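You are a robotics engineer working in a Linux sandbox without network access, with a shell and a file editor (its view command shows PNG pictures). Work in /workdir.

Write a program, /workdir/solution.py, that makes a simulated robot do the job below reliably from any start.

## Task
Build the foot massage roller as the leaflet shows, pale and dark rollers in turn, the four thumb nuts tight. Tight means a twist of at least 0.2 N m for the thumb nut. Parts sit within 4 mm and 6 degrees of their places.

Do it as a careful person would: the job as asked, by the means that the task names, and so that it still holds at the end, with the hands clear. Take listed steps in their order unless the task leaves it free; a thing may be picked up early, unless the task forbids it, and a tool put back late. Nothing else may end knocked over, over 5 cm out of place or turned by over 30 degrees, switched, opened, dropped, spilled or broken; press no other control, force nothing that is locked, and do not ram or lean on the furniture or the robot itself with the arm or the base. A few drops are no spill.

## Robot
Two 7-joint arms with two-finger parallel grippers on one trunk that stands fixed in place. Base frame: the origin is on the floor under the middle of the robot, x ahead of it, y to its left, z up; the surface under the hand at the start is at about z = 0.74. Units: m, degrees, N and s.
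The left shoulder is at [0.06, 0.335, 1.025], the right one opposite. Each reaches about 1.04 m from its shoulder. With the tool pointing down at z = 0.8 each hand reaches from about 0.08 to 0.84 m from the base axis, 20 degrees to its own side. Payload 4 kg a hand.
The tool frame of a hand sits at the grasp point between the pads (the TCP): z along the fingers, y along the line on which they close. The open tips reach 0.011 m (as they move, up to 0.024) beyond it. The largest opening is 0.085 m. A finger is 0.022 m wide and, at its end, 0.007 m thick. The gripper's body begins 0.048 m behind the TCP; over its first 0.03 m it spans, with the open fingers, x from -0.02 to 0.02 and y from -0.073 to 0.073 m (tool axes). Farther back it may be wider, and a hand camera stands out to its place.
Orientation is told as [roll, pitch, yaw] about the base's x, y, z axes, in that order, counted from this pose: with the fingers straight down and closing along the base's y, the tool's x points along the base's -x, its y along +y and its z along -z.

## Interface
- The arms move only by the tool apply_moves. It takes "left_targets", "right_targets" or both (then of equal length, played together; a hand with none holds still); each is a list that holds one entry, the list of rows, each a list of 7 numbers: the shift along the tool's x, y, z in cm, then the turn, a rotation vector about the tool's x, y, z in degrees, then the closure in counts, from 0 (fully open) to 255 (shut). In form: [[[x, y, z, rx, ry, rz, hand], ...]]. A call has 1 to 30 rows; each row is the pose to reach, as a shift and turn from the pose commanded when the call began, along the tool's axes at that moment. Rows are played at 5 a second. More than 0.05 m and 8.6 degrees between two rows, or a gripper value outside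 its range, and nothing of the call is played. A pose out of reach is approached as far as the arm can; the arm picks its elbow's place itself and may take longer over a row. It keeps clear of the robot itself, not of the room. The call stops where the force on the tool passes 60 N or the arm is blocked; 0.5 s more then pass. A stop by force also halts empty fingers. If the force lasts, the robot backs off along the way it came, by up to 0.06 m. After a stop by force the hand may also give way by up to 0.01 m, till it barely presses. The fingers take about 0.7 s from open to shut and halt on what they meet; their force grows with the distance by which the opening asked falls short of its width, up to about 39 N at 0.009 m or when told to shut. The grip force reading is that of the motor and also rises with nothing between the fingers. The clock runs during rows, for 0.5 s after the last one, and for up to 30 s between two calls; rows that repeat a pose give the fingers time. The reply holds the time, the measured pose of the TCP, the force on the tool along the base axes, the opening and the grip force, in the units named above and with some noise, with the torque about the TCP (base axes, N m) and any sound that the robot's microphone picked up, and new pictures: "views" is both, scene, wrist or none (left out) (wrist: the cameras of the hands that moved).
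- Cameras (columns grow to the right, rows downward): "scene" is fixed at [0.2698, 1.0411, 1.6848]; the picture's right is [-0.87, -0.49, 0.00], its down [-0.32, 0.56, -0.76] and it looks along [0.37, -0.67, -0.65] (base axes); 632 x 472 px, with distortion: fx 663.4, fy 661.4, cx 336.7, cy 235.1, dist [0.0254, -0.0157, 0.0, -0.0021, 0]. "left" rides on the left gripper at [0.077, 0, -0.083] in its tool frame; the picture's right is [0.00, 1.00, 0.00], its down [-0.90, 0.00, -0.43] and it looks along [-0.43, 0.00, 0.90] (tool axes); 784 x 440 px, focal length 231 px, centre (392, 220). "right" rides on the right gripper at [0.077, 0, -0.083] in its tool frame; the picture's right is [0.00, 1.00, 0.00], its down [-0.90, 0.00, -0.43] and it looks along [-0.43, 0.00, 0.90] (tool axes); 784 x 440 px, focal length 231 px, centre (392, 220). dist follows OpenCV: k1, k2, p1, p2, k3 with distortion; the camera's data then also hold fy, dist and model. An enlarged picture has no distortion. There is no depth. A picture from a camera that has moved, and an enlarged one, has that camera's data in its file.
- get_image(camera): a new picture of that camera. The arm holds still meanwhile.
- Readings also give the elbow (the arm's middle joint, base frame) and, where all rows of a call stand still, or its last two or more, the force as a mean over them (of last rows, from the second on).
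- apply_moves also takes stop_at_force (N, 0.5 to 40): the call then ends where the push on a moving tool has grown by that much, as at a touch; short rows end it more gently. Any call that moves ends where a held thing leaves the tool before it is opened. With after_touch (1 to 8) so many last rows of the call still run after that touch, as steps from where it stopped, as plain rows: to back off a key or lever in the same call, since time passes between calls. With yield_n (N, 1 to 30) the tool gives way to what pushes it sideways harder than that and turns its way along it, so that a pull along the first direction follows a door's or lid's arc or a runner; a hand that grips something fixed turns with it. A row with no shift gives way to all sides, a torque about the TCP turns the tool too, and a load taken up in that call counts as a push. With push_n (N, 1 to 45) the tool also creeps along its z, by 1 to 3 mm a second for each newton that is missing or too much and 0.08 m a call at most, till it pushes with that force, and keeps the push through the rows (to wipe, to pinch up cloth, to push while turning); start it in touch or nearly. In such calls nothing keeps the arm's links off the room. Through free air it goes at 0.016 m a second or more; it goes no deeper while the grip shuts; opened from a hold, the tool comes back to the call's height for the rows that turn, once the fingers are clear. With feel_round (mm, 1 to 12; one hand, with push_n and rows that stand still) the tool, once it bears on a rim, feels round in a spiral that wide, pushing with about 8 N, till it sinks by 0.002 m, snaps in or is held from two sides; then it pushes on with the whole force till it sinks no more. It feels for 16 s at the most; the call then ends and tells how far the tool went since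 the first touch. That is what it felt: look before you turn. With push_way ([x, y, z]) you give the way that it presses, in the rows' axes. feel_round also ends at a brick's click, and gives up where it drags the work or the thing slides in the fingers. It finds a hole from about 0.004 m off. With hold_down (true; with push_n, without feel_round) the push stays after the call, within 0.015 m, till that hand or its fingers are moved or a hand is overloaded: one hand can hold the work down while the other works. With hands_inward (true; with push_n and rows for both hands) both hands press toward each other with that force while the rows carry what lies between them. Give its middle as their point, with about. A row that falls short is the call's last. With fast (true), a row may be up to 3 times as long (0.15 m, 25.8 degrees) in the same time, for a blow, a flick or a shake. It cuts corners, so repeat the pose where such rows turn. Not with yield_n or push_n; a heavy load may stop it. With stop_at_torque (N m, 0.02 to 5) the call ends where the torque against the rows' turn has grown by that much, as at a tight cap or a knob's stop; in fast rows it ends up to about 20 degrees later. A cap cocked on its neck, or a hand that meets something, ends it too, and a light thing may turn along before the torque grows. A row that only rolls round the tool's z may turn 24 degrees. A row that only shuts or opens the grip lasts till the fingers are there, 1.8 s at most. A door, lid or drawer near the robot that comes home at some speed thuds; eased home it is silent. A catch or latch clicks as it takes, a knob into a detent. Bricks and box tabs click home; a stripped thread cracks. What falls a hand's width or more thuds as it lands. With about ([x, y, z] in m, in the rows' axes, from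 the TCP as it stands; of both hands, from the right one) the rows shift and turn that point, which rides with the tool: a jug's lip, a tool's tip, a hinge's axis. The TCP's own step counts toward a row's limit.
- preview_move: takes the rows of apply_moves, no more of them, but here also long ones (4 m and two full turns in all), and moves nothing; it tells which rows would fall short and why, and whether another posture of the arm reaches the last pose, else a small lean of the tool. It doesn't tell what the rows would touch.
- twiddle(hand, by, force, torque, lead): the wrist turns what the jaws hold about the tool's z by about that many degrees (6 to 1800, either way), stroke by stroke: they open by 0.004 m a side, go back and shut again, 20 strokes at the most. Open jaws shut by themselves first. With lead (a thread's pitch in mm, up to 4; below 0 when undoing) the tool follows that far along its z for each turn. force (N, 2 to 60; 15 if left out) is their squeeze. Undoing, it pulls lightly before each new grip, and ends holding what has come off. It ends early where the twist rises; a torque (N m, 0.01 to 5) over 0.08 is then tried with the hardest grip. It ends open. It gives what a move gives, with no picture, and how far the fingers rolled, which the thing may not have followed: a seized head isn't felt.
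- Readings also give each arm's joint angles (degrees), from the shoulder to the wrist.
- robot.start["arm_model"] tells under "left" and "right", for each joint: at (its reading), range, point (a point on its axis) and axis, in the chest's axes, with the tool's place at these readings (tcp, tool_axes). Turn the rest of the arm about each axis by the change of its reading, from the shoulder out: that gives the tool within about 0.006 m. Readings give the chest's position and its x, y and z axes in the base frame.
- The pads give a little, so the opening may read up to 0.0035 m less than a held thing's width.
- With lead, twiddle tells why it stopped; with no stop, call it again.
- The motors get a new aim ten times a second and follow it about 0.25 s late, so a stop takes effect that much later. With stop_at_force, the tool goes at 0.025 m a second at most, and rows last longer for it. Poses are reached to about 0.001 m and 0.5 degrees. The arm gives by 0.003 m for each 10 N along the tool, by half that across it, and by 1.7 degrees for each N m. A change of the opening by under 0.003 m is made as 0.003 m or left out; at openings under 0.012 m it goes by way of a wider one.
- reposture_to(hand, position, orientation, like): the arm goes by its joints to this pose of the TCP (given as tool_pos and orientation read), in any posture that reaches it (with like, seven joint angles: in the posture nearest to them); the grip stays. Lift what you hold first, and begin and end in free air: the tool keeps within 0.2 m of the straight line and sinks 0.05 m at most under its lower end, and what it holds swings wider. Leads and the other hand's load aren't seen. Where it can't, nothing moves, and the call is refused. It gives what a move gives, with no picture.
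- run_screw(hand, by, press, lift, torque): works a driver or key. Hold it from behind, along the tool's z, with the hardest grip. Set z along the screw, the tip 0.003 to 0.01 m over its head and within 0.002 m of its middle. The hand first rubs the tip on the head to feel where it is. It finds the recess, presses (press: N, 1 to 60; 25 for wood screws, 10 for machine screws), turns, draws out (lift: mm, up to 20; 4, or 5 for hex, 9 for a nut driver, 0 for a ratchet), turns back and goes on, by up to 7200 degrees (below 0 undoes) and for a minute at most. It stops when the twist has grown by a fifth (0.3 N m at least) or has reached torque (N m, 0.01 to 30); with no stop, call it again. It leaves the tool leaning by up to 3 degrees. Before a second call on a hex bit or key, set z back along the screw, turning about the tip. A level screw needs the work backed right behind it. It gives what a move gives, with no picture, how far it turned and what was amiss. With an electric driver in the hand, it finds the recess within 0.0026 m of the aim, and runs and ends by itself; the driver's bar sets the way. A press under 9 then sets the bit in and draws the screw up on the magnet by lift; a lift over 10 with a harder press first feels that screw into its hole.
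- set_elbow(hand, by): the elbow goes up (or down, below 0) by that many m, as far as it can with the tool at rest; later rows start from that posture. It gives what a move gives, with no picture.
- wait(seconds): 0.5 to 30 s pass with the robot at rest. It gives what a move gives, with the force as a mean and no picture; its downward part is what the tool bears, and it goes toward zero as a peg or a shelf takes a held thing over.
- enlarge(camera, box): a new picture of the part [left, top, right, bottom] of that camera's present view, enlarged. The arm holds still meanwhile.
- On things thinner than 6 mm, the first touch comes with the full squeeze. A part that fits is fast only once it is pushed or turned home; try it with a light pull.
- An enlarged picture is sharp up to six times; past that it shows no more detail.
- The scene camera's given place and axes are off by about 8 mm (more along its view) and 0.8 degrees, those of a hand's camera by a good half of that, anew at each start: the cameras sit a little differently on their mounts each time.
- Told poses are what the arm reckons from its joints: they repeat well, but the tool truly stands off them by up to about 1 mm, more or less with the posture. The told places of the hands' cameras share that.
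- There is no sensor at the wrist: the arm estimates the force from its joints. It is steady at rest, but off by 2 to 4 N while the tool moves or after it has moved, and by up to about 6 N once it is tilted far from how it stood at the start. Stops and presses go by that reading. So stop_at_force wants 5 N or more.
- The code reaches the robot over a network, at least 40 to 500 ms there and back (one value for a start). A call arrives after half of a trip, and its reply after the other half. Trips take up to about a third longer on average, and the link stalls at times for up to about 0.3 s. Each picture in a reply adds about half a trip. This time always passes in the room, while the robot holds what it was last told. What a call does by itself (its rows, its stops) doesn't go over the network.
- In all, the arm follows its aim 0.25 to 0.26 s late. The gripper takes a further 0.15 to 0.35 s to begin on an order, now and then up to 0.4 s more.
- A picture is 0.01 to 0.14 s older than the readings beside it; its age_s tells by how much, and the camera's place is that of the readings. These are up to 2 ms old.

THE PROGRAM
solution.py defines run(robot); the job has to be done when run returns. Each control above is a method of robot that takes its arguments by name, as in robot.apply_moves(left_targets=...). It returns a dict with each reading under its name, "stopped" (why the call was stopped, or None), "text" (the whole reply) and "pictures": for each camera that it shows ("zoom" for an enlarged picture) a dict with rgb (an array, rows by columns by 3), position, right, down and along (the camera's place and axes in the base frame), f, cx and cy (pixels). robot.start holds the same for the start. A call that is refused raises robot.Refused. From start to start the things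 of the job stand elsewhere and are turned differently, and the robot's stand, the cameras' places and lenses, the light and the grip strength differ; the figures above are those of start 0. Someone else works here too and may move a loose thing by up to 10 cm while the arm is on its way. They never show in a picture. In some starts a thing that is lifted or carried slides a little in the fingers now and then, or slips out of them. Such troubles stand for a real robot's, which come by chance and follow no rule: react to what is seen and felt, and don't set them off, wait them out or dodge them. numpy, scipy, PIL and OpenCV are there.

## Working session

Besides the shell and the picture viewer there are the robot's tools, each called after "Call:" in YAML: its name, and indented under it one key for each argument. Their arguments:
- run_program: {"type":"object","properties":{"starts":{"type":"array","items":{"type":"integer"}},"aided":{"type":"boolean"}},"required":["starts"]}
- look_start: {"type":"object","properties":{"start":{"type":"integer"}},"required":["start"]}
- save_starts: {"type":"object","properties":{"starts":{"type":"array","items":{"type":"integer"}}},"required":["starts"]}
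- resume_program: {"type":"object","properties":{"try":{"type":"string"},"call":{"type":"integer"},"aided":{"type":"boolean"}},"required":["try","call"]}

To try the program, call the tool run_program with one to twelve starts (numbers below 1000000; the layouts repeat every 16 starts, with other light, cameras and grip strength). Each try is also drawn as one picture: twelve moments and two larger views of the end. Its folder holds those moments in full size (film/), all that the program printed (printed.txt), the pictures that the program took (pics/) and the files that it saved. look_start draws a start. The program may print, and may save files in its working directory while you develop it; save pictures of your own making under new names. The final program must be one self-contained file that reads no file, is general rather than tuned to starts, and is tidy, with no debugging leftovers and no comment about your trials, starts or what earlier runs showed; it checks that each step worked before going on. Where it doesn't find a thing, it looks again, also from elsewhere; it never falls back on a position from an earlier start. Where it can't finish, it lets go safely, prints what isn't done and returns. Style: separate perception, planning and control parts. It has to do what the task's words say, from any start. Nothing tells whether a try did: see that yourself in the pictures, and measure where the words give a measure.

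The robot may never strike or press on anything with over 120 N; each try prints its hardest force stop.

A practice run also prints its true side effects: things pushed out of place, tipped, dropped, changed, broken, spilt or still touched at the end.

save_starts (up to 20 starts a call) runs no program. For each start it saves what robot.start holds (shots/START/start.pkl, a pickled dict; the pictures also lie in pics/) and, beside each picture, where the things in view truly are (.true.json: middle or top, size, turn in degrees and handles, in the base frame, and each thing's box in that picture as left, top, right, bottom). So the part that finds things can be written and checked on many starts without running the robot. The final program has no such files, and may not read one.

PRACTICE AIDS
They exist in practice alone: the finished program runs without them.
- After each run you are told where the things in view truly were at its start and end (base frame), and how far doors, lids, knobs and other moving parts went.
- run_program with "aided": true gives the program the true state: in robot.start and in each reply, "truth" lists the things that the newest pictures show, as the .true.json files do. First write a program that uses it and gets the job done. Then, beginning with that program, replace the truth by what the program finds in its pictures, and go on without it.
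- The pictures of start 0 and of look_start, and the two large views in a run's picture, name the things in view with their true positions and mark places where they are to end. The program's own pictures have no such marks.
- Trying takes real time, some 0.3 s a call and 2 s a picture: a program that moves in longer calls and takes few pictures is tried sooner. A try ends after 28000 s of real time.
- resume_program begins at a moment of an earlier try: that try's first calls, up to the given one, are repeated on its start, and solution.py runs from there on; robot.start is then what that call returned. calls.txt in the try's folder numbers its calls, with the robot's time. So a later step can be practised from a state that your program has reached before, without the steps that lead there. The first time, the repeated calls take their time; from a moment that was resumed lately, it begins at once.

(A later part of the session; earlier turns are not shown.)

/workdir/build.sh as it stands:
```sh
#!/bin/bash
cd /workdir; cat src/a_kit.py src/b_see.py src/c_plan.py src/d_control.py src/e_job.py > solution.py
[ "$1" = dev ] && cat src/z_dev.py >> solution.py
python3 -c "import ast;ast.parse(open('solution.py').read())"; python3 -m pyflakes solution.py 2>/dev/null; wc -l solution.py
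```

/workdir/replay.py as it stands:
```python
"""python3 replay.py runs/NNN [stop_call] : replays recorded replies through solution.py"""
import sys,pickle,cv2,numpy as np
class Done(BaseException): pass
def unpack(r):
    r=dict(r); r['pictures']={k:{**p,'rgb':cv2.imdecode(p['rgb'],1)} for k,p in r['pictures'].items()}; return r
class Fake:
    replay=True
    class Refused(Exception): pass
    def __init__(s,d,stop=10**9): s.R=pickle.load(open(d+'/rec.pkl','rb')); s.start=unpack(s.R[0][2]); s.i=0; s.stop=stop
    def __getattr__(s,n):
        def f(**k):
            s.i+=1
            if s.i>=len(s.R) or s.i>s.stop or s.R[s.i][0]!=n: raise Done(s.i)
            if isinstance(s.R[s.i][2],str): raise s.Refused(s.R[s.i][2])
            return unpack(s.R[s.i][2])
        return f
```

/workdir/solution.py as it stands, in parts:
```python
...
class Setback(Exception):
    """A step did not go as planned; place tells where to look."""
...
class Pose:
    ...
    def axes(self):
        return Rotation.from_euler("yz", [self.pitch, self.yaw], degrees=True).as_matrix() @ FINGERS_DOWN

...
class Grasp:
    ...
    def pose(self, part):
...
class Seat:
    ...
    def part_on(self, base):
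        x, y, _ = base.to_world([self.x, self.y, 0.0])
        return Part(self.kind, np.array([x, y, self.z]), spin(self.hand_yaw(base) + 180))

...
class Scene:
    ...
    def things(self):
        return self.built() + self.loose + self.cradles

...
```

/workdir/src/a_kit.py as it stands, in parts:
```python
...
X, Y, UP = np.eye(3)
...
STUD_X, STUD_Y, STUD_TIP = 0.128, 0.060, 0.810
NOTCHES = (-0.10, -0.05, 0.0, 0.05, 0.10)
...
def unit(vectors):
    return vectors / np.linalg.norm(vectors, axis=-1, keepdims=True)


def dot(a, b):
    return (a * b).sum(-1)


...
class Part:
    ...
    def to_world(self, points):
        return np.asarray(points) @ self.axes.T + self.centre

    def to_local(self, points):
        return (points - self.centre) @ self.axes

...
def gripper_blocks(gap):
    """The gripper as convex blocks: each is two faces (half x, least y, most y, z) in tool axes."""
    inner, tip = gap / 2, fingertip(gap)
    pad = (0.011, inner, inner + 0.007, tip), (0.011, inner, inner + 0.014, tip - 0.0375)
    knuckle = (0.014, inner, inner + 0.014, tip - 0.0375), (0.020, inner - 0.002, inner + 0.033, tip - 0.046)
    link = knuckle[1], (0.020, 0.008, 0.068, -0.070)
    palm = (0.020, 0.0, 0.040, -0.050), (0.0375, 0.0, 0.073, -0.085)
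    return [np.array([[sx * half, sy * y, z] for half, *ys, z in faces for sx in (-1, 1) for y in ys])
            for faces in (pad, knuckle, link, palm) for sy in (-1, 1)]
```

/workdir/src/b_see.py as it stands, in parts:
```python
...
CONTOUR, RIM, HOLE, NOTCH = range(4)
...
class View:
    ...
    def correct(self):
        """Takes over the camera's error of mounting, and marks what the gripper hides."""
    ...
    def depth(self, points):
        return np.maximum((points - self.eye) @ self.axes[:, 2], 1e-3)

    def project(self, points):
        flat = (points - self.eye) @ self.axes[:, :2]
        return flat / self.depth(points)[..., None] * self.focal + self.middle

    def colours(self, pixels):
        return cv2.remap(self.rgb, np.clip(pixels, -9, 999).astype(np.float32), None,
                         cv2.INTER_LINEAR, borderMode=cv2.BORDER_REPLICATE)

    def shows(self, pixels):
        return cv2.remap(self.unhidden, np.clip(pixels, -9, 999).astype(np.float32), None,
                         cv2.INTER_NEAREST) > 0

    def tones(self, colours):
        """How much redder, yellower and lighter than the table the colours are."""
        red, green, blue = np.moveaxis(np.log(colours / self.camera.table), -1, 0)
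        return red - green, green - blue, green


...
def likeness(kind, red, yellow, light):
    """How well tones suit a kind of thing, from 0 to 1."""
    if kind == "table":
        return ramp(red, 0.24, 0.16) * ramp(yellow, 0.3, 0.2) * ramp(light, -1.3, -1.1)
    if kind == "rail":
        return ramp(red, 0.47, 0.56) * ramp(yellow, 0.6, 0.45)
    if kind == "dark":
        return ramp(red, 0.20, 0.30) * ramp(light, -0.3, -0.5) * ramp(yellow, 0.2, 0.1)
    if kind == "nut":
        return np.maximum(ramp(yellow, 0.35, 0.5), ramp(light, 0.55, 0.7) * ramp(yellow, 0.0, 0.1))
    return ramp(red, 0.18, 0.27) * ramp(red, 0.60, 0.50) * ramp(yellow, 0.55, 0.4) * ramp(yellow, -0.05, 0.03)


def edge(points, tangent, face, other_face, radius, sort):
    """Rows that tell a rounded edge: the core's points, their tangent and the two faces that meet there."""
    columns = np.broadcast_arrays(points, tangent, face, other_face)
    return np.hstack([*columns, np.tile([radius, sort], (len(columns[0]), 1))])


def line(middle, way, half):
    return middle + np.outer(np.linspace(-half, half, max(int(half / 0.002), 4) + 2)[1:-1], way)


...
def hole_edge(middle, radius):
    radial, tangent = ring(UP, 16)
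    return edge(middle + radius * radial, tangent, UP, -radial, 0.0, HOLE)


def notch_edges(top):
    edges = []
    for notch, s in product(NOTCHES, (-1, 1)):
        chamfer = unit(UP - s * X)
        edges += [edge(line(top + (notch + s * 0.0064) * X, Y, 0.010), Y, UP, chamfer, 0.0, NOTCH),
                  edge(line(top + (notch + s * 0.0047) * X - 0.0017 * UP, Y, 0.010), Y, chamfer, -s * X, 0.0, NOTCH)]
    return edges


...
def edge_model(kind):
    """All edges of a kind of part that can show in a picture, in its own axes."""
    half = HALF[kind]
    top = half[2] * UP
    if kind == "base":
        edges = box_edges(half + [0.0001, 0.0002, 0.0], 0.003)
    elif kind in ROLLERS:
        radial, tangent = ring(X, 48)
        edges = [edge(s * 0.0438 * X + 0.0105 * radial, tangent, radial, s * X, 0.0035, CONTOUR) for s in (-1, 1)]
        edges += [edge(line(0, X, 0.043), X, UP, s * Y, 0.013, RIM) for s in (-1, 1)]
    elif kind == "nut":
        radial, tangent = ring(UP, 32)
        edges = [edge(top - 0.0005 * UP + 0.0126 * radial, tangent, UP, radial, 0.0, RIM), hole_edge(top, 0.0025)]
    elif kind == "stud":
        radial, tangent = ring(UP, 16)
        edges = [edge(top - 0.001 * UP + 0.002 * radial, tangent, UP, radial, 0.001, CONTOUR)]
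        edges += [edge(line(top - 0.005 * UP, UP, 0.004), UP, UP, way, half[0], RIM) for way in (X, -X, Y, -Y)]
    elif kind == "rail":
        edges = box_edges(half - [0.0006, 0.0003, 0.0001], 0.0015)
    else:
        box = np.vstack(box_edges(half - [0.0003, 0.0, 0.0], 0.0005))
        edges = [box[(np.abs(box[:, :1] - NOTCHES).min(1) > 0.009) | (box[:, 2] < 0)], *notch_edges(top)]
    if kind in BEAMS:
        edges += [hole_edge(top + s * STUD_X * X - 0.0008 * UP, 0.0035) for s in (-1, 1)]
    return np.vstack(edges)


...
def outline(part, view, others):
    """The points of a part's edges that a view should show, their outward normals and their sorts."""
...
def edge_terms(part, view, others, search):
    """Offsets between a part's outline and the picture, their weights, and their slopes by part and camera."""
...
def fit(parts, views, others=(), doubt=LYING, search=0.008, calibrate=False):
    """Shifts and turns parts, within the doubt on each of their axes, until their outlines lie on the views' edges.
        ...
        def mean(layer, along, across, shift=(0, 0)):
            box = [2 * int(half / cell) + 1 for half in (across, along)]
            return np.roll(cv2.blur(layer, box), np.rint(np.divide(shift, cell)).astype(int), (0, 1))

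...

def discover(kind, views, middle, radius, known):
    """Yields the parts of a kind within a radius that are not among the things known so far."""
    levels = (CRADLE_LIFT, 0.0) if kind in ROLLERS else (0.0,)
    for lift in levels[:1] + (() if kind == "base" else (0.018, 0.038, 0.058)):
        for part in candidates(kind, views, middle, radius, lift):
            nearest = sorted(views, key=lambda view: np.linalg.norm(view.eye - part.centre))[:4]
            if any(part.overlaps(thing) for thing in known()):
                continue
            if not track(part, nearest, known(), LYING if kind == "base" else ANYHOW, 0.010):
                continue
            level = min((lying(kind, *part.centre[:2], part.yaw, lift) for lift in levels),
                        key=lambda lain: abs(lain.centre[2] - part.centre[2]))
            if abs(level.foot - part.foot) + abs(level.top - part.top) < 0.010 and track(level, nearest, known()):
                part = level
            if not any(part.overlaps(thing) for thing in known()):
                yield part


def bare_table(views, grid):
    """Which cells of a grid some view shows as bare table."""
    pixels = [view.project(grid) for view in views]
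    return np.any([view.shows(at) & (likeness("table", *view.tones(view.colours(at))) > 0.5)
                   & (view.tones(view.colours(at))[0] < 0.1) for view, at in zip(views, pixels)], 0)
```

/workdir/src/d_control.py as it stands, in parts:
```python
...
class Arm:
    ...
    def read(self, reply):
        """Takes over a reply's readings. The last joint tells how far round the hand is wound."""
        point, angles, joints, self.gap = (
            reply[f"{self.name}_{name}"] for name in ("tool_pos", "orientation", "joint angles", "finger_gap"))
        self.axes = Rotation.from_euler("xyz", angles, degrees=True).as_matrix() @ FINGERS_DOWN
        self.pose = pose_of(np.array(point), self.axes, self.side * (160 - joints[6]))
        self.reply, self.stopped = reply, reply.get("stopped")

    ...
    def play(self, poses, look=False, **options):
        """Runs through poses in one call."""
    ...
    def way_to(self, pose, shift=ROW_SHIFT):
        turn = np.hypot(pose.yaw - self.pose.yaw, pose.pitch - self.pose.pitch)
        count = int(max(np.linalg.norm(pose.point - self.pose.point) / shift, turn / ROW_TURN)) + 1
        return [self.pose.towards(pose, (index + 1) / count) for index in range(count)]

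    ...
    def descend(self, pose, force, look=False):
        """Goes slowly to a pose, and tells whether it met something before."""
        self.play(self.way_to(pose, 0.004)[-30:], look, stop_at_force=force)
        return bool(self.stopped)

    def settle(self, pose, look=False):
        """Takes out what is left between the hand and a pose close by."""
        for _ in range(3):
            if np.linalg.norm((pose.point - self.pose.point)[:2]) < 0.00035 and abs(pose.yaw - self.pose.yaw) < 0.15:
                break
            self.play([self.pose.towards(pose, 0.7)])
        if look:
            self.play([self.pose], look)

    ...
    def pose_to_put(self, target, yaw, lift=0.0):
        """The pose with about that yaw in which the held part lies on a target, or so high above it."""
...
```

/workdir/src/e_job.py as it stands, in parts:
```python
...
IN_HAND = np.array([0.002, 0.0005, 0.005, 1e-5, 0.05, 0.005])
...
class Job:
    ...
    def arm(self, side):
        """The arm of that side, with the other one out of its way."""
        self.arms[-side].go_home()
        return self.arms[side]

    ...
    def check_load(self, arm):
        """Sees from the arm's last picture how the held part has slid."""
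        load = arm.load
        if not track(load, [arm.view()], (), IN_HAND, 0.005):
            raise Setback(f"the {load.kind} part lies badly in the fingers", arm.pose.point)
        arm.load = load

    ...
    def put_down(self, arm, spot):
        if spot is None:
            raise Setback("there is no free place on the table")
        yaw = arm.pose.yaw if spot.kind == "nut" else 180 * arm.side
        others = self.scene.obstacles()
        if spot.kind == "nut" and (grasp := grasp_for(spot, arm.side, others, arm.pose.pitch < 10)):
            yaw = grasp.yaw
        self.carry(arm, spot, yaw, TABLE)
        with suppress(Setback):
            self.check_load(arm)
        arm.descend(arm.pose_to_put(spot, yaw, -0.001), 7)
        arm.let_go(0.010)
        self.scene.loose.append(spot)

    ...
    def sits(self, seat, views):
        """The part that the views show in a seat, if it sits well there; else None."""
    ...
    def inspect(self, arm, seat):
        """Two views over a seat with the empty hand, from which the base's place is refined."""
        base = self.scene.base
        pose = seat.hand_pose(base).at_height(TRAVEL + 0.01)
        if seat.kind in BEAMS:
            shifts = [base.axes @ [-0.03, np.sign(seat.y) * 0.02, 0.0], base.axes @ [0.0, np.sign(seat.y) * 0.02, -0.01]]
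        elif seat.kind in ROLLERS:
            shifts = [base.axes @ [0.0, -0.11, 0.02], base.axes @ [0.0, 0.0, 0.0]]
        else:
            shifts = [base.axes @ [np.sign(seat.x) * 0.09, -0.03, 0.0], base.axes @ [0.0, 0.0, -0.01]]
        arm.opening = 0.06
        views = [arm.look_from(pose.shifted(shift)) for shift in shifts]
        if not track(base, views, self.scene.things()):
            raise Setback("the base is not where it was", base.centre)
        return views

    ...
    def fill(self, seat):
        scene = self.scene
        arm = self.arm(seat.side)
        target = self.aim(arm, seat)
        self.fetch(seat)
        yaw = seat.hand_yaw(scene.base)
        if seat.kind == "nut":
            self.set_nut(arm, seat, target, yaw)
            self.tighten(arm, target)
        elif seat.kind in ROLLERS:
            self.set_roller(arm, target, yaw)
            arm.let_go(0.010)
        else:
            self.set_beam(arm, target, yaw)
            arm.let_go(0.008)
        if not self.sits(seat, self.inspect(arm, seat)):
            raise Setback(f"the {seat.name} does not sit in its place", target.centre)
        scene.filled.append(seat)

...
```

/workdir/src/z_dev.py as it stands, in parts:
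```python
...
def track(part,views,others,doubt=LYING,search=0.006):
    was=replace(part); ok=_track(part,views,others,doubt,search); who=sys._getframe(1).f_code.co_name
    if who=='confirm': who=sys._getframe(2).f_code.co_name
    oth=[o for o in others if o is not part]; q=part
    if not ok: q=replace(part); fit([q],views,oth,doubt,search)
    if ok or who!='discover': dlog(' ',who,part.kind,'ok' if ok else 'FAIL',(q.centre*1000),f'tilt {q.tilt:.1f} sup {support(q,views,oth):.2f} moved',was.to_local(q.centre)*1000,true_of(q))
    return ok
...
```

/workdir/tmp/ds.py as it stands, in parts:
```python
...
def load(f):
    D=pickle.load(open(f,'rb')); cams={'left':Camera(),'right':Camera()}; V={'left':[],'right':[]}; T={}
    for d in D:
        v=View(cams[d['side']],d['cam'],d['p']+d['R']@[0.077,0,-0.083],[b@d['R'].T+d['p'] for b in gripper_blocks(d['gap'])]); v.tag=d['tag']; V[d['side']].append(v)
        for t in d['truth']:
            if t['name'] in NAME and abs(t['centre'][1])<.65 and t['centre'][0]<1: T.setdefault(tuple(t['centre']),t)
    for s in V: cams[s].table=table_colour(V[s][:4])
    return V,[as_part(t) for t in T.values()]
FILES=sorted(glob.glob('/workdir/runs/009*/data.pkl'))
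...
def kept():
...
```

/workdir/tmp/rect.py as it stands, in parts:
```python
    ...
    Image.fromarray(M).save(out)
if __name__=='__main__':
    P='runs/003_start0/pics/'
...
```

```bash
cd /workdir && tail -30 runs/011_start123/log.txt; echo; tail -14 runs/011_start112/log.txt; ls runs/011_start123 runs/011_start123/film
```

```text
#68 t158   pick nut ok [662.7  48.8 747. ] tilt 0.0 sup 0.82 moved [0.2 0.1 0. ] err[ 0.7  1.8 -0. ] dyaw 0.0 truetilt 1
#68 t158 put_down right nut[ 630. -120.  747.] 0
#70 t161   check_load nut FAIL [ 629.9 -119.5  760.6] tilt 0.7 sup 0.47 moved [ 0.1 -0.1  1.1] err[0.9 1.5 0.6] dyaw 0.0 truetilt 0
#71 t163     apply_m {'stop_at_force': 7} z 0.7692 F [-0.3, -1.1, 1.2] gap 0.0259 
#76 t170 draw_base base[640.  70. 750.] -90
#77 t174   draw_base base ok [779.3  69.  750. ] tilt 0.0 sup 0.90 moved [-0.4 -1.1 -0. ] err[-0.7  2.   0. ] dyaw 0.1 truetilt 0
#78 t178   draw_base base ok [781.6  68.1 750. ] tilt 0.0 sup 0.99 moved [1.1 2.1 0. ] err[1.6 1.1 0. ] dyaw 0.1 truetilt 0
#79 t180   draw_base base ok [779.2  68.9 750. ] tilt 0.0 sup 0.96 moved [-1.1 -2.2 -0. ] err[-0.8  1.9  0. ] dyaw 0.1 truetilt 0
#80 t181   draw_base base ok [781.3  67.9 750. ] tilt 0.0 sup 0.97 moved [ 1.2  1.9 -0. ] err[1.3 0.9 0. ] dyaw 0.0 truetilt 0
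#81 t184     apply_m {'stop_at_force': 12} z 0.8001 F [0.0, 0.3, 1.1] gap 0.04 
#82 t187     apply_m {'stop_at_force': 12} z 0.7996 F [0.2, -0.6, 0.7] gap 0.04 
#87 t198   draw_base base ok [639.7  70.1 750. ] tilt 0.0 sup 0.98 moved [-0.1 -0.3  0. ] err[0.7 1.1 0. ] dyaw 0.1 truetilt 0
#87 t198 fill far bar
#90 t206   inspect base ok [637.6  70.  750. ] tilt 0.0 sup 0.68 moved [ 0.1 -2.1  0. ] err[-1.4  1.   0. ] dyaw 0.2 truetilt 0
#90 t206 pick bar[738.8 267.5 755. ] 2 Grasp(side=1, yaw=np.float64(182.04191374448743), pitch=25.0, shift=0.0, spare=0.014)
#91 t210   pick bar ok [739.1 267.  755. ] tilt 0.0 sup 1.00 moved [ 0.3 -0.5  0. ] err[-1.9  1.   0. ] dyaw 0.0 truetilt 0
#92 t212   pick bar ok [739.1 267.  755. ] tilt 0.0 sup 1.00 moved [-0.  0.  0.] err[-1.9  1.   0. ] dyaw 0.1 truetilt 0
#93 t214     apply_m {'stop_at_force': 12} z 0.7718 F [-0.3, 0.5, 1.5] gap 0.0358 
#93 t214   pick bar ok [739.3 266.8 755. ] tilt 0.0 sup 0.91 moved [ 0.2 -0.2  0. ] err[-1.7  0.8  0. ] dyaw 0.1 truetilt 0
#96 t217    settle [ 0.2  0.3 -0.1] 0.02
#97 t218   pick bar ok [738.4 266.8 755. ] tilt 0.0 sup 0.87 moved [-0.8  0.   0. ] err[-1.6  0.8  0. ] dyaw -0.0 truetilt 0
#99 t224   base_stays base ok [637.7  70.4 750. ] tilt 0.0 sup 0.97 moved [-0.5  0.  -0. ] err[-1.3  1.4  0. ] dyaw 0.2 truetilt 0
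#99 t224   check_load bar ok [697.7  69.  840.8] tilt 1.4 sup 0.83 moved [ 0.8 -0.1 -3.6] err[-0.3  1.  -3.2] dyaw 0.2 truetilt 0
#100 t225   check_load bar ok [697.5  70.  829.9] tilt 0.2 sup 0.84 moved [ 0.   0.1 -0. ] err[-0.5  1.  -3.1] dyaw 0.2 truetilt 2
#100 t225    settle [-0.1 -0.2 -0.1] 0.09
#101 t228     apply_m {'stop_at_force': 9} z 0.8199 F [0.2, -0.7, 1.9] gap 0.0221 stopped in row 10 (left hand): the force on the tool changed
#101 t228   check_load bar ok [697.5  69.6 797.8] tilt 1.3 sup 0.94 moved [-0.2  0.  -1. ] err[-0.5  0.6 -5.2] dyaw 0.1 truetilt 4
#102 t234     apply_m {'push_n': 6} z 0.7932 F [1.8, -0.3, 1.1] gap 0.0221 
#102 t234   check_load bar ok [697.4  70.7 772.1] tilt 0.5 sup 0.84 moved [ 0.2 -0.3  1. ] err[-0.6  0.7 -3.9] dyaw 0.4 truetilt 1
#106 t240   inspect base FAIL [636.9  70.6 750. ] tilt 0.0 sup 0.55 moved [-0.6 -0.7  0. ] err[-2.1  1.6  0. ] dyaw 0.5 truetilt 0

#29 t111    settle [-0.2 -0.2 -0.2] -0.00
#30 t112   pick nut ok [592. 151. 747.] tilt 0.0 sup 0.94 moved [ 0.4 -0.4 -0. ] err[-2.  1. -0.] dyaw 0.0 truetilt 0
#30 t112 put_down left nut[540. 150. 747.] 0
#32 t115   check_load nut ok [540.5 149.9 759. ] tilt 0.9 sup 0.94 moved [ 0.  -0.1  0.1] err[-1.5 -0.1 -0. ] dyaw 0.0 truetilt 0
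#33 t117     apply_m {'stop_at_force': 7} z 0.7708 F [1.2, 0.8, -0.4] gap 0.0252 stopped in row 4 (left hand): the force on the tool changed 
#34 t118 pick nut[603.4  10.3 747. ] 0 Grasp(side=1, yaw=np.float64(120.0), pitch=0.0, shift=0.0, spare=0.014)
#36 t121   pick nut ok [603.   10.6 747. ] tilt 0.0 sup 1.00 moved [-0.4  0.3  0. ] err[-1.   0.6 -0. ] dyaw 0.0 truetilt 0
#37 t123   pick nut ok [603.2  10.5 747. ] tilt 0.0 sup 1.00 moved [ 0.2 -0.1  0. ] err[-0.8  0.5 -0. ] dyaw 0.0 truetilt 0
#38 t125     apply_m {'stop_at_force': 12} z 0.7676 F [2.1, -1.3, 0.0] gap 0.0393 
#38 t125   pick nut ok [602.8  11.1 747. ] tilt 0.0 sup 1.00 moved [-0.4  0.6 -0. ] err[-1.2  1.1 -0. ] dyaw 0.0 truetilt 0
#40 t127    settle [ 0.1 -0.1 -0.1] -0.00
#41 t128   pick nut ok [602.5  10.6 747. ] tilt 0.0 sup 0.97 moved [ 0.3 -0.5 -0. ] err[-1.5  0.6 -0. ] dyaw 0.0 truetilt 0
#41 t128 put_down left nut[540.  10. 747.] 0
#43 t130     apply_m {} z 0.778 F [0.2, 0.5, -0.3] gap 0.0 stopped in row 1 (left hand): the held thing left the tool; 
runs/011_start123:
calls.txt
film
film.png
log.txt
pics
printed.txt
rec.pkl
solution.py

runs/011_start123/film:
00_0s.png
01_17s.png
02_30s.png
03_52s.png
04_64s.png
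05_106s.png
06_120s.png
07_143s.png
08_161s.png
09_193s.png
10_216s.png
11_243s.png
```

```bash
cd /workdir && python3 tmp/rp.py runs/011_start123 99 100 102 106 | grep '^#'
```

```text
#99 t224   tr base ok [637.7  70.4 750. ] tilt 0.0 sup 0.97 moved [-0.5  0.  -0. ] err[-1.3  1.4  0. ] dyaw 0.2 truetilt 0
#99 t224   tr bar ok [697.7  69.  840.8] tilt 1.4 sup 0.83 moved [ 0.8 -0.1 -3.6] err[-0.3  1.  -3.2] dyaw 0.2 truetilt 0
#100 t225   tr bar ok [697.5  70.  829.9] tilt 0.2 sup 0.84 moved [ 0.   0.1 -0. ] err[-0.5  1.  -3.1] dyaw 0.2 truetilt 2
#102 t234   tr bar ok [697.4  70.7 772.1] tilt 0.5 sup 0.84 moved [ 0.2 -0.3  1. ] err[-0.6  0.7 -3.9] dyaw 0.4 truetilt 1
#106 t240   tr base FAIL [636.9  70.6 750. ] tilt 0.0 sup 0.55 moved [-0.6 -0.7  0. ] err[-2.1  1.6  0. ] dyaw 0.5 truetilt 0
```

View /workdir/tmp/o.png

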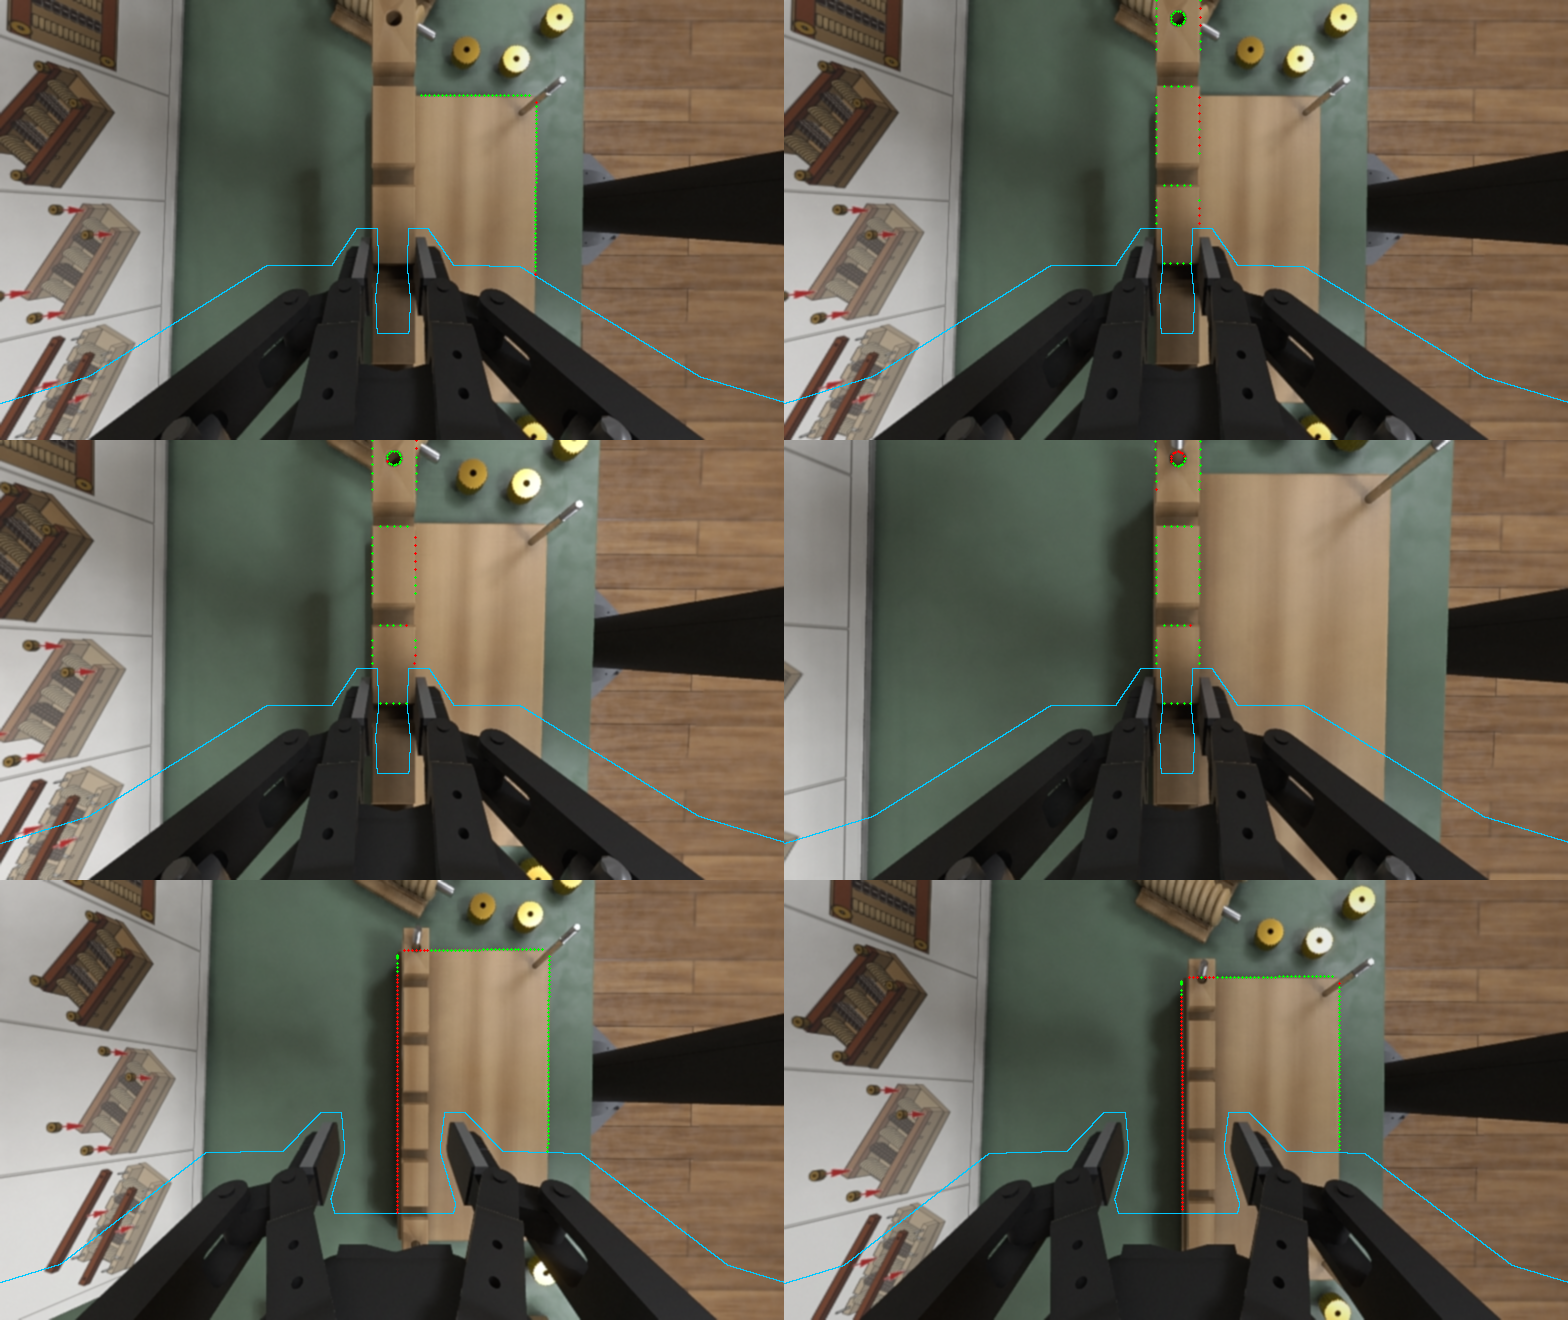

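```bash
cd /workdir && cat > tmp/t7.py <<'E'
from ds import *
K=kept()
n,was,q,V,oth,d,s,T=K[-1]
v=V[0]; print(v.camera.table, v.camera.error*1000)
for y in (100,200,280):
    row=v.rgb[y,384:408]; r,ye,l=v.tones(row)
    print(y); print(row.T.round().astype(int)); print(r); print(ye); print(l)
E
cd tmp && python3 t7.py
```

```text
[ 92.65 109.21  95.32] [ 0.18  9.69 -4.32  0.03  1.27 -0.47]
100
[[45 43 41 40 39 37 35 34 32 30 29 30 39 50 49 45 44 55 75 87 88 86 84 82]
 [50 48 45 43 42 40 38 36 34 33 31 30 36 43 39 34 33 43 61 70 70 67 65 63]
 [41 39 36 34 33 31 30 28 26 24 23 22 27 33 28 22 21 28 44 50 49 46 44 43]]
[0.07 0.07 0.08 0.09 0.1  0.09 0.09 0.1  0.09 0.08 0.11 0.18 0.26 0.32 0.39 0.44 0.45 0.41 0.38 0.39 0.4  0.42 0.42 0.43]
[0.06 0.07 0.09 0.1  0.1  0.11 0.11 0.12 0.15 0.16 0.17 0.18 0.14 0.12 0.19 0.28 0.33 0.28 0.19 0.19 0.22 0.25 0.25 0.25]
[-0.78 -0.83 -0.88 -0.93 -0.97 -1.   -1.06 -1.11 -1.16 -1.21 -1.27 -1.29 -1.12 -0.93 -1.02 -1.17 -1.18 -0.93 -0.59 -0.45 -0.45 -0.49 -0.52 -0.55]
200
[[ 39  38  37  37  36  35  33  32  31  29  27  28  35  46  46  44  46  58  84 117 143 149 147 145]
 [ 42  41  40  40  39  38  36  35  33  30  28  28  32  38  37  33  34  45  67  95 116 120 117 115]
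 [ 32  32  32  31  30  29  28  27  25  23  21  20  23  28  25  21  21  29  47  70  87  88  84  82]]
[0.09 0.09 0.09 0.09 0.09 0.08 0.09 0.08 0.08 0.1  0.13 0.19 0.28 0.34 0.4  0.45 0.46 0.43 0.39 0.37 0.37 0.38 0.39 0.39]
[0.12 0.1  0.1  0.11 0.12 0.12 0.12 0.12 0.13 0.15 0.16 0.18 0.18 0.18 0.25 0.32 0.34 0.29 0.21 0.17 0.16 0.17 0.2  0.2 ]
[-0.96 -0.98 -1.   -1.01 -1.03 -1.07 -1.11 -1.14 -1.19 -1.28 -1.35 -1.38 -1.24 -1.05 -1.09 -1.19 -1.17 -0.89 -0.48 -0.13  0.06  0.1   0.07  0.05]
280
[[ 39  38  37  37  36  35  33  31  30  28  26  26  34  47  51  48  59  88 110 111 106 103 103 102]
 [ 42  41  40  39  38  37  35  33  32  30  28  27  32  41  41  36  45  71  89  88  82  80  79  78]
 [ 33  31  31  30  30  29  27  26  24  23  20  19  23  30  29  23  28  50  66  63  56  54  54  53]]
[0.1  0.1  0.1  0.1  0.11 0.11 0.1  0.1  0.1  0.1  0.1  0.14 0.23 0.3  0.37 0.45 0.44 0.38 0.37 0.4  0.42 0.43 0.43 0.43]
[0.11 0.12 0.13 0.14 0.13 0.12 0.12 0.13 0.13 0.13 0.16 0.2  0.2  0.17 0.21 0.33 0.34 0.21 0.17 0.2  0.24 0.25 0.25 0.25]
[-0.96 -0.99 -1.01 -1.02 -1.04 -1.09 -1.14 -1.19 -1.24 -1.3  -1.38 -1.4  -1.24 -0.99 -0.98 -1.1  -0.9  -0.43 -0.2  -0.22 -0.29 -0.32 -0.32 -0.34]
```

```bash
cd /workdir && sed -i 's/ \* ramp(yellow, 0.3, 0.2) \* ramp(light, -1.3, -1.1)/ * ramp(yellow, 0.32, 0.22) * ramp(light, -1.9, -1.7)/' src/b_see.py && cat > tmp/t8.py <<'E'
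from ds import *
sys.path.insert(0,'/workdir')
from replay import unpack
ims=[]
R=pickle.load(open('/workdir/runs/011_start123/rec.pkl','rb'))
for n in (97,99,100,102):
    im=unpack(R[n][2])['pictures']['left']['rgb'][0:330,350:440]
    ims.append(cv2.resize(im,None,fx=3,fy=3,interpolation=cv2.INTER_CUBIC)[...,::-1])
cv2.imwrite('/workdir/tmp/a.png',np.hstack(ims))
for f in FILES[:1]:
    D=pickle.load(open(f,'rb')); print([d['tag'] for d in D])
E
cd tmp && python3 t8.py
```

```text
['survey', 'survey', 'survey', 'survey', 'cal', 'cal', 'cal', 'cal', 'cal', 'cal', 'bar', 'rail', 'survey', 'survey', 'survey', 'survey', 'cal', 'cal', 'cal', 'cal', 'cal', 'cal', 'ribbed', 'studded']
```

View /workdir/tmp/a.png

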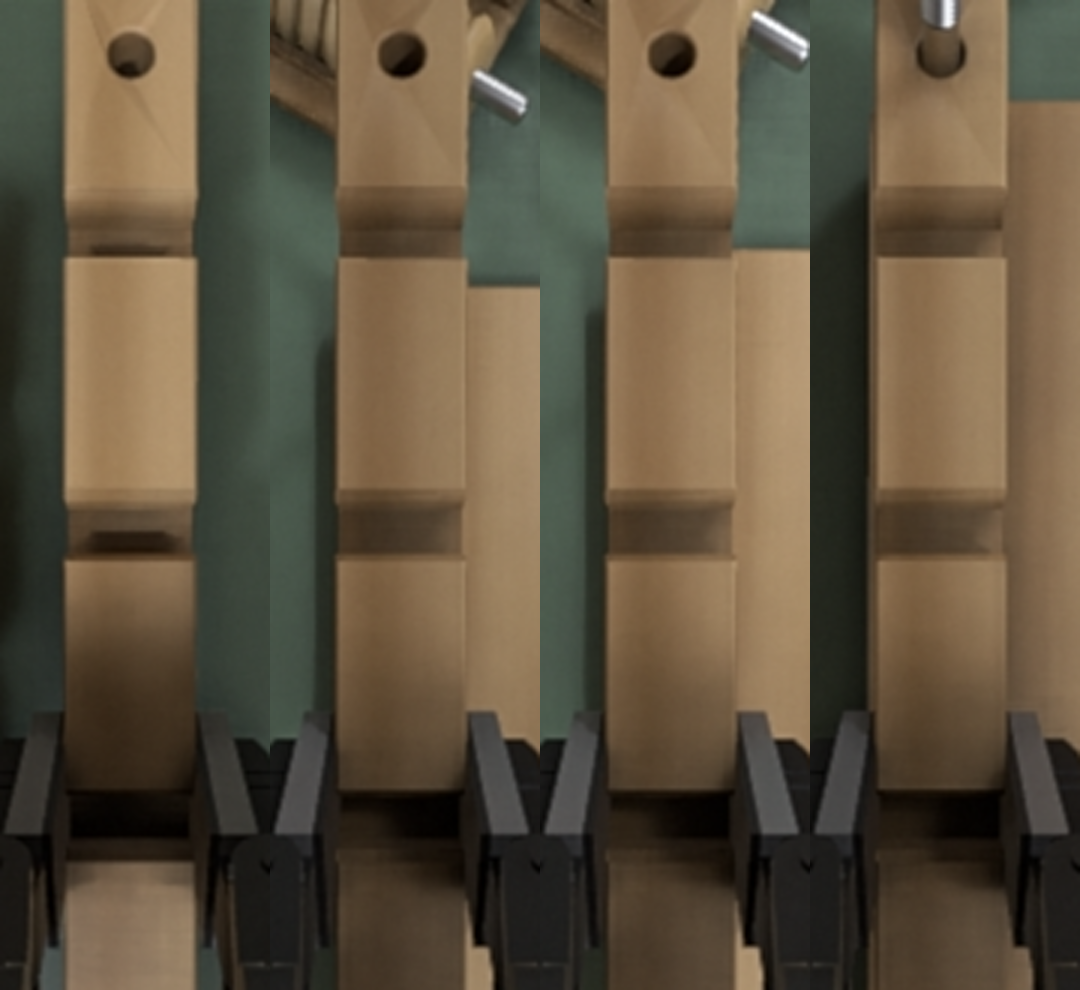

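```bash
cd /workdir && python3 - <<'E'
s=open('src/b_see.py').read()
a=s.index('def notch_edges'); b=s.index('@cache')
s=s[:a]+'''def notch_edges(top):
    return [edge(line(top + (notch + s * 0.0057) * X, Y, 0.010), Y, UP, -s * X, 0.0, NOTCH)
            for notch, s in product(NOTCHES, (-1, 1))]


'''+s[b:]
s=s.replace("hole_edge(top + s * STUD_X * X - 0.0008 * UP, 0.0035)","hole_edge(top + s * STUD_X * X, 0.0038)")
open('src/b_see.py','w').write(s)
E
cat tmp/t3.py | head -40; cat > tmp/t9.py <<'E'
from ds import *
import os
cache_='/workdir/tmp/calerr.pkl'
E_=pickle.load(open(cache_,'rb')) if os.path.exists(cache_) else {}
def loaded(f):
    V,T=load(f)
    base=[t for t in T if t.kind=='base'][0]
    for s in V:
        cam=V[s][0].camera; own=[v for v in V[s] if v.tag in('survey','cal')]
        if (f,s) not in E_:
            g=replace(base); fit([g],own,search=.016,calibrate=True); cam.margin=.002; fit([g],own,search=.004,calibrate=True); E_[f,s]=cam.error.copy(); pickle.dump(E_,open(cache_,'wb'))
        cam.error=E_[f,s]; cam.margin=.002
        for v in V[s]: v.correct()
    return V,T
if __name__=='__main__':
  for f in FILES:
    V,T=loaded(f)
    for v in V['left']:
        if v.tag in('bar','rail'):
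            p=replace(min((t for t in T if t.kind==v.tag),key=lambda t:np.linalg.norm(t.centre-v.eye)))
            fit([p],[v],T[:0]); P,N,S=outline(p,v,()); o,w,_,_=edge_terms(p,v,(),0); L=p.to_local(P)*1000; n=N@p.axes
            e=p.to_local(v.eye)*1000; sg=np.sign(e[0]); sc=v.depth(P)/v.focal*1000
            out=f'{v.tag} eye{e.round()} '
            g=w>.1
            for x in (-100,-50,0,50,100):
                m=(S==NOTCH)&(abs(L[:,0]*sg-x)<8)&g
                if m.any(): out+=f' n{x}:{(o*sc*np.sign(n[:,0])*sg)[m].mean():.2f}'
            for x in (-128,128):
                m=(S==HOLE)&(abs(L[:,0]*sg-x)<8)&g
                if m.sum()>6:
                    c=np.linalg.lstsq(np.c_[unit(n[m,:2])*sg,np.ones(m.sum())],(o*sc)[m],rcond=None)[0]; out+=f' h{x}:{c}'
                m=(S==CONTOUR)&(n[:,0]*sg*np.sign(x)>.4)&g
                if m.any(): out+=f' e{x}:{(o*sc)[m].mean()*np.sign(x):.2f}'
            m=(S==CONTOUR)&(abs(n[:,1])>.7)&g; out+=f' side:{(o*sc)[m].mean():.2f}'
            q=replace(p); fit([q],[v],(),np.array([0.002, 0.0005, 0.005, 1e-5, 0.05, 0.005]),.005); out+=f' | free {p.to_local(q.centre)*1000} {q.tilt:.1f}'
            print(out)
E
cd tmp && python3 t9.py | sort
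```

```text
exec(open('/workdir/tmp/ds.py').read())
for a in sys.argv[1:]: exec(a)
cal=pickle.load(open('tmp/cal.pkl','rb')); rec=[]; err={}
for f in FILES:
    V,T=load(f)
    for s in V:
        vs=V[s]; cam=vs[0].camera; cam.error=cal[f,s][0].copy(); cam.margin=.002
        for v in vs: v.correct()
        P=[replace(t) for t in T]
        big=[p for p in P if p.kind in('base','bar','rail')]
        fit(big,vs,P,search=0.003,calibrate=True)
        cal[f,s]=(cam.error.copy(),)
        for p,t in zip(P,T):
            for v in vs:
                if unit(v.eye-p.centre)[2]<0.6: continue
                q=replace(p); others=[o for o in P if o is not p]
                if p not in big:
                    fit([q],[v],others,search=.004)
                    if v.tag!='survey' and unit(v.eye-p.centre)[2]>0.9: err.setdefault(p.kind,[]).append([*t.to_local(q.centre)[:2]*1000,wrap(q.yaw-t.yaw)*(p.kind!='nut'),support(q,[v],others)])
                pts,N,S=outline(q,v,others)
                if len(pts)<4: continue
                o,w,_,_=edge_terms(q,v,others,0); N=N@q.axes
                for i in np.nonzero((w>.2))[0]: rec.append((p.kind,S[i],abs(N[i,0])>abs(N[i,1]),N[i,2],o[i]*v.depth(pts[i])/v.focal*1000))
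pickle.dump(cal,open('tmp/cal2.pkl','wb'))
from collections import defaultdict
G=defaultdict(lambda:defaultdict(list))
for k,S,e,nz,r in rec: G[k,int(S),'end' if e else 'side'][int(np.floor(nz/.25))].append(r)
for k in sorted(G): print(k,' '.join(f'{b*.25:+.2f}:{np.median(v):+.2f}({len(v)})' for b,v in sorted(G[k].items()) if len(v)>60))
for k,v in err.items(): v=np.array(v); print(k,len(v),'rms',np.sqrt((v[:,:3]**2).mean(0)),'max',abs(v[:,:3]).max(0),'sup',np.percentile(v[:,3],[0,10,50]))
bar eye[ 30.   2. 213.]  n-50:-0.27 n0:-0.02 n50:0.33 n100:0.10 h128:[-0.45  0.07  0.45] e128:0.04 side:0.20 | free [0.01 0.01 1.01] 0.6
bar eye[ 33.  -0. 213.]  n-50:-0.50 n0:-0.97 n50:0.46 n100:0.24 h128:[-0.12  0.06  0.32] e128:0.18 side:0.18 | free [-0.08 -0.    1.46] 0.5
bar eye[ 33.  -1. 211.]  n-50:0.32 n0:-0.70 n50:0.20 n100:0.11 h128:[-0.26  0.01  0.28] e128:-0.04 side:0.03 | free [ 0.07  0.   -0.22] 0.0
bar eye[ 34.  -2. 209.]  n-100:0.19 n-50:0.00 n0:-0.81 n50:0.19 n100:0.22 h128:[-0.16  0.01  0.11] e128:-0.05 side:-0.01 | free [-0.04  0.   -0.15] 0.1
bar eye[ 35.   0. 212.]  n-50:-0.16 n0:-0.22 n50:0.17 n100:0.14 h128:[-0.17  0.09  0.27] e128:0.12 side:0.11 | free [-0.    0.    0.63] 0.3
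bar eye[ 35.  -4. 217.]  n-50:-0.16 n0:-0.60 n50:0.35 n100:0.04 h128:[-0.06  0.02  0.18] e128:0.21 side:0.04 | free [-0.1  -0.    0.28] 0.1
bar eye[ 36.  -1. 206.]  n-100:0.24 n-50:-0.23 n0:-0.34 n50:0.21 n100:0.14 h128:[-0.3   0.07  0.3 ] e128:0.16 side:0.09 | free [-0.08  0.    0.02] 0.2
bar eye[ 37.  -6. 208.]  n-100:0.48 n-50:-0.48 n0:-0.90 n50:0.09 n100:0.15 h128:[-0.08  0.12  0.18] e128:0.16 side:-0.01 | free [-0.23  0.   -0.15] 0.4
bar eye[ 38.   2. 207.]  n-100:0.44 n-50:-0.10 n0:-0.84 n50:-0.00 n100:0.19 h128:[-0.2   0.03  0.21] e128:0.16 side:-0.00 | free [-0.17 -0.   -0.25] 0.4
bar eye[ 38.  -1. 211.]  n-100:0.77 n-50:-0.20 n0:-0.60 n50:0.34 n100:0.15 h128:[-0.28  0.04  0.31] e128:-0.02 side:0.13 | free [-0.1   0.   -0.31] 0.3
rail eye[ 29.   3. 222.]  h128:[-0.2   0.04  0.15] e128:0.79 side:0.25 | free [-2.11  0.04  3.58] 0.6
rail eye[ 33.   1. 221.]  h128:[-0.17  0.11  0.05] e128:0.57 side:0.15 | free [-1.4   0.    2.47] 0.4
rail eye[ 34.   0. 220.]  h128:[-0.17  0.04  0.04] e128:0.54 side:0.08 | free [-1.01  0.    1.15] 0.6
rail eye[ 34.   4. 223.]  h128:[-0.17  0.16 -0.02] e128:0.58 side:0.31 | free [-2.24  0.08  4.92] 0.1
rail eye[ 35.  -0. 215.]  h-128:[0.87 0.01 0.04] h128:[-0.45  0.01  0.06] e128:0.40 side:0.24 | free [-1.84 -0.    0.35] 1.7
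rail eye[ 35.  -0. 217.]  h128:[-0.17 -0.02 -0.12] e128:0.56 side:0.14 | free [-1.57 -0.    2.21] 0.6
rail eye[ 35.  -1. 227.]  h128:[-0.17  0.07 -0.01] e128:0.54 side:0.17 | free [-1.66 -0.02  2.49] 0.7
rail eye[ 37.   1. 219.]  h128:[-0.16  0.06 -0.01] e128:0.57 side:0.27 | free [-2.07  0.01  4.34] 0.3
rail eye[ 37.  -3. 217.]  h128:[-0.17  0.05 -0.08] e128:0.68 side:0.08 | free [-0.78 -0.02  1.59] 0.1
rail eye[ 38.   2. 216.]  h-128:[ 0.38  0.01 -0.22] h128:[-0.39 -0.01 -0.05] e128:0.37 side:0.14 | free [-1.85  0.    0.57] 1.7
```

```bash
cd /workdir && python3 - <<'E'
import re
def sub(f,a,b,n=1):
    s=open(f).read(); assert s.count(a)>=1,(f,a); open(f,'w').write(s.replace(a,b) if n==0 else s.replace(a,b,n))
B='src/b_see.py'
sub(B,"s * 0.0057","s * 0.0055")
sub(B,"STUD_X * X, 0.0038","STUD_X * X, 0.0037")
sub(B,"half - [0.0006, 0.0003, 0.0001], 0.0015","half + [0.0001, -0.0002, -0.0001], 0.0015")
sub(B,'''    pixels = [view.project(grid) for view in views]
    return np.any([view.shows(at) & (likeness("table", *view.tones(view.colours(at))) > 0.5)
                   & (view.tones(view.colours(at))[0] < 0.1) for view, at in zip(views, pixels)], 0)''','''    bare = np.zeros(grid.shape[:2], bool)
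    for view in views:
        pixels = view.project(grid)
        red, yellow, light = view.tones(view.colours(pixels))
        bare |= view.shows(pixels) & (red < 0.1) & (yellow < 0.25) & (light > -1.2)
    return bare''')
sub('src/a_kit.py',"0.040, -0.050)","0.040, -0.054)")
D='src/d_control.py'
sub(D,'''        self.play(self.way_to(pose, 0.004)[-30:], look, stop_at_force=force)
        return bool(self.stopped)''','''        for _ in range(3):
            height = self.pose.point[2]
            self.play(self.way_to(pose, 0.004)[-30:], look, stop_at_force=force)
            if not self.stopped or self.pose.point[2] > height - 0.001:
                break
        return bool(self.stopped)''')
J='src/e_job.py'
sub(J,'''        load = arm.load
        if not track(load, [arm.view()], (), IN_HAND, 0.005):
            raise Setback(f"the {load.kind} part lies badly in the fingers", arm.pose.point)
        arm.load = load''','''        load, view = arm.load, arm.view()
        if not track(load, [view], (), IN_HAND, 0.005):
            raise Setback(f"the {load.kind} part lies badly in the fingers", arm.pose.point)
        if picture_shift(arm.load, load, view) > 1.2:
            arm.load = load''')
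sub(B,'''def discover(''','''def picture_shift(part, moved, view):
    """By how many pixels, at the most, a part's outline shifts in a view when it moves."""
    points, normals, _ = outline(part, view, ())
    shifts = view.project(moved.to_world(part.to_local(points))) - view.project(points)
    return np.abs(dot(shifts, unit(normals @ view.axes[:, :2]))).max(initial=0.0)


def discover(''')
sub(J,'''        if not self.sits(seat, self.inspect(arm, seat)):
            raise Setback(f"the {seat.name} does not sit in its place", target.centre)
        scene.filled.append(seat)''','''        if not self.sits(seat, self.inspect(arm, seat)):
            raise Setback(f"the {seat.name} does not sit in its place", target.centre)
        scene.filled.append(seat)''')
sub(J,"if not track(base, views, self.scene.things()):","if not track(base, views, self.scene.things() + [seat.part_on(base)]):")
sub(J,"arm.pose_to_put(spot, yaw, -0.001), 7)","arm.pose_to_put(spot, yaw, -0.001), 9)")
sub('src/z_dev.py',"moved',was.to_local(q.centre)*1000,","moved',was.to_local(q.centre)*1000,f'px {picture_shift(was,q,views[0]):.1f}',")
E
./build.sh dev && echo "ATTEMPTS=1" >> solution.py && python3 tmp/rp.py runs/011_start123 70 90 99 100 101 102 106 --new | grep '^#'
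```

```text
1444 solution.py
#70 t161   tr nut FAIL [ 629.9 -119.5  760.6] tilt 0.7 sup 0.47 moved [ 0.1 -0.1  1.1] px 0.5 err[0.9 1.5 0.6] dyaw 0.0 truetilt 0
#90 t206   tr base ok [638.1  69.9 750. ] tilt 0.0 sup 1.00 moved [ 0.2 -1.6  0. ] px 2.0 err[-0.9  0.9  0. ] dyaw -0.0 truetilt 0
#99 t224   tr base ok [637.8  70.4 750. ] tilt 0.0 sup 0.97 moved [-0.5 -0.4 -0. ] px 0.7 err[-1.2  1.4  0. ] dyaw 0.1 truetilt 0
#99 t224   tr bar ok [697.6  69.3 843. ] tilt 0.2 sup 0.80 moved [ 0.7 -0.2 -1.4] px 1.9 err[-0.4  1.3 -1. ] dyaw 0.2 truetilt 0
#100 t225   tr bar ok [697.4  70.3 832.3] tilt 1.5 sup 0.83 moved [0.  0.1 0.2] px 0.2 err[-0.6  1.3 -0.7] dyaw 0.3 truetilt 2
```

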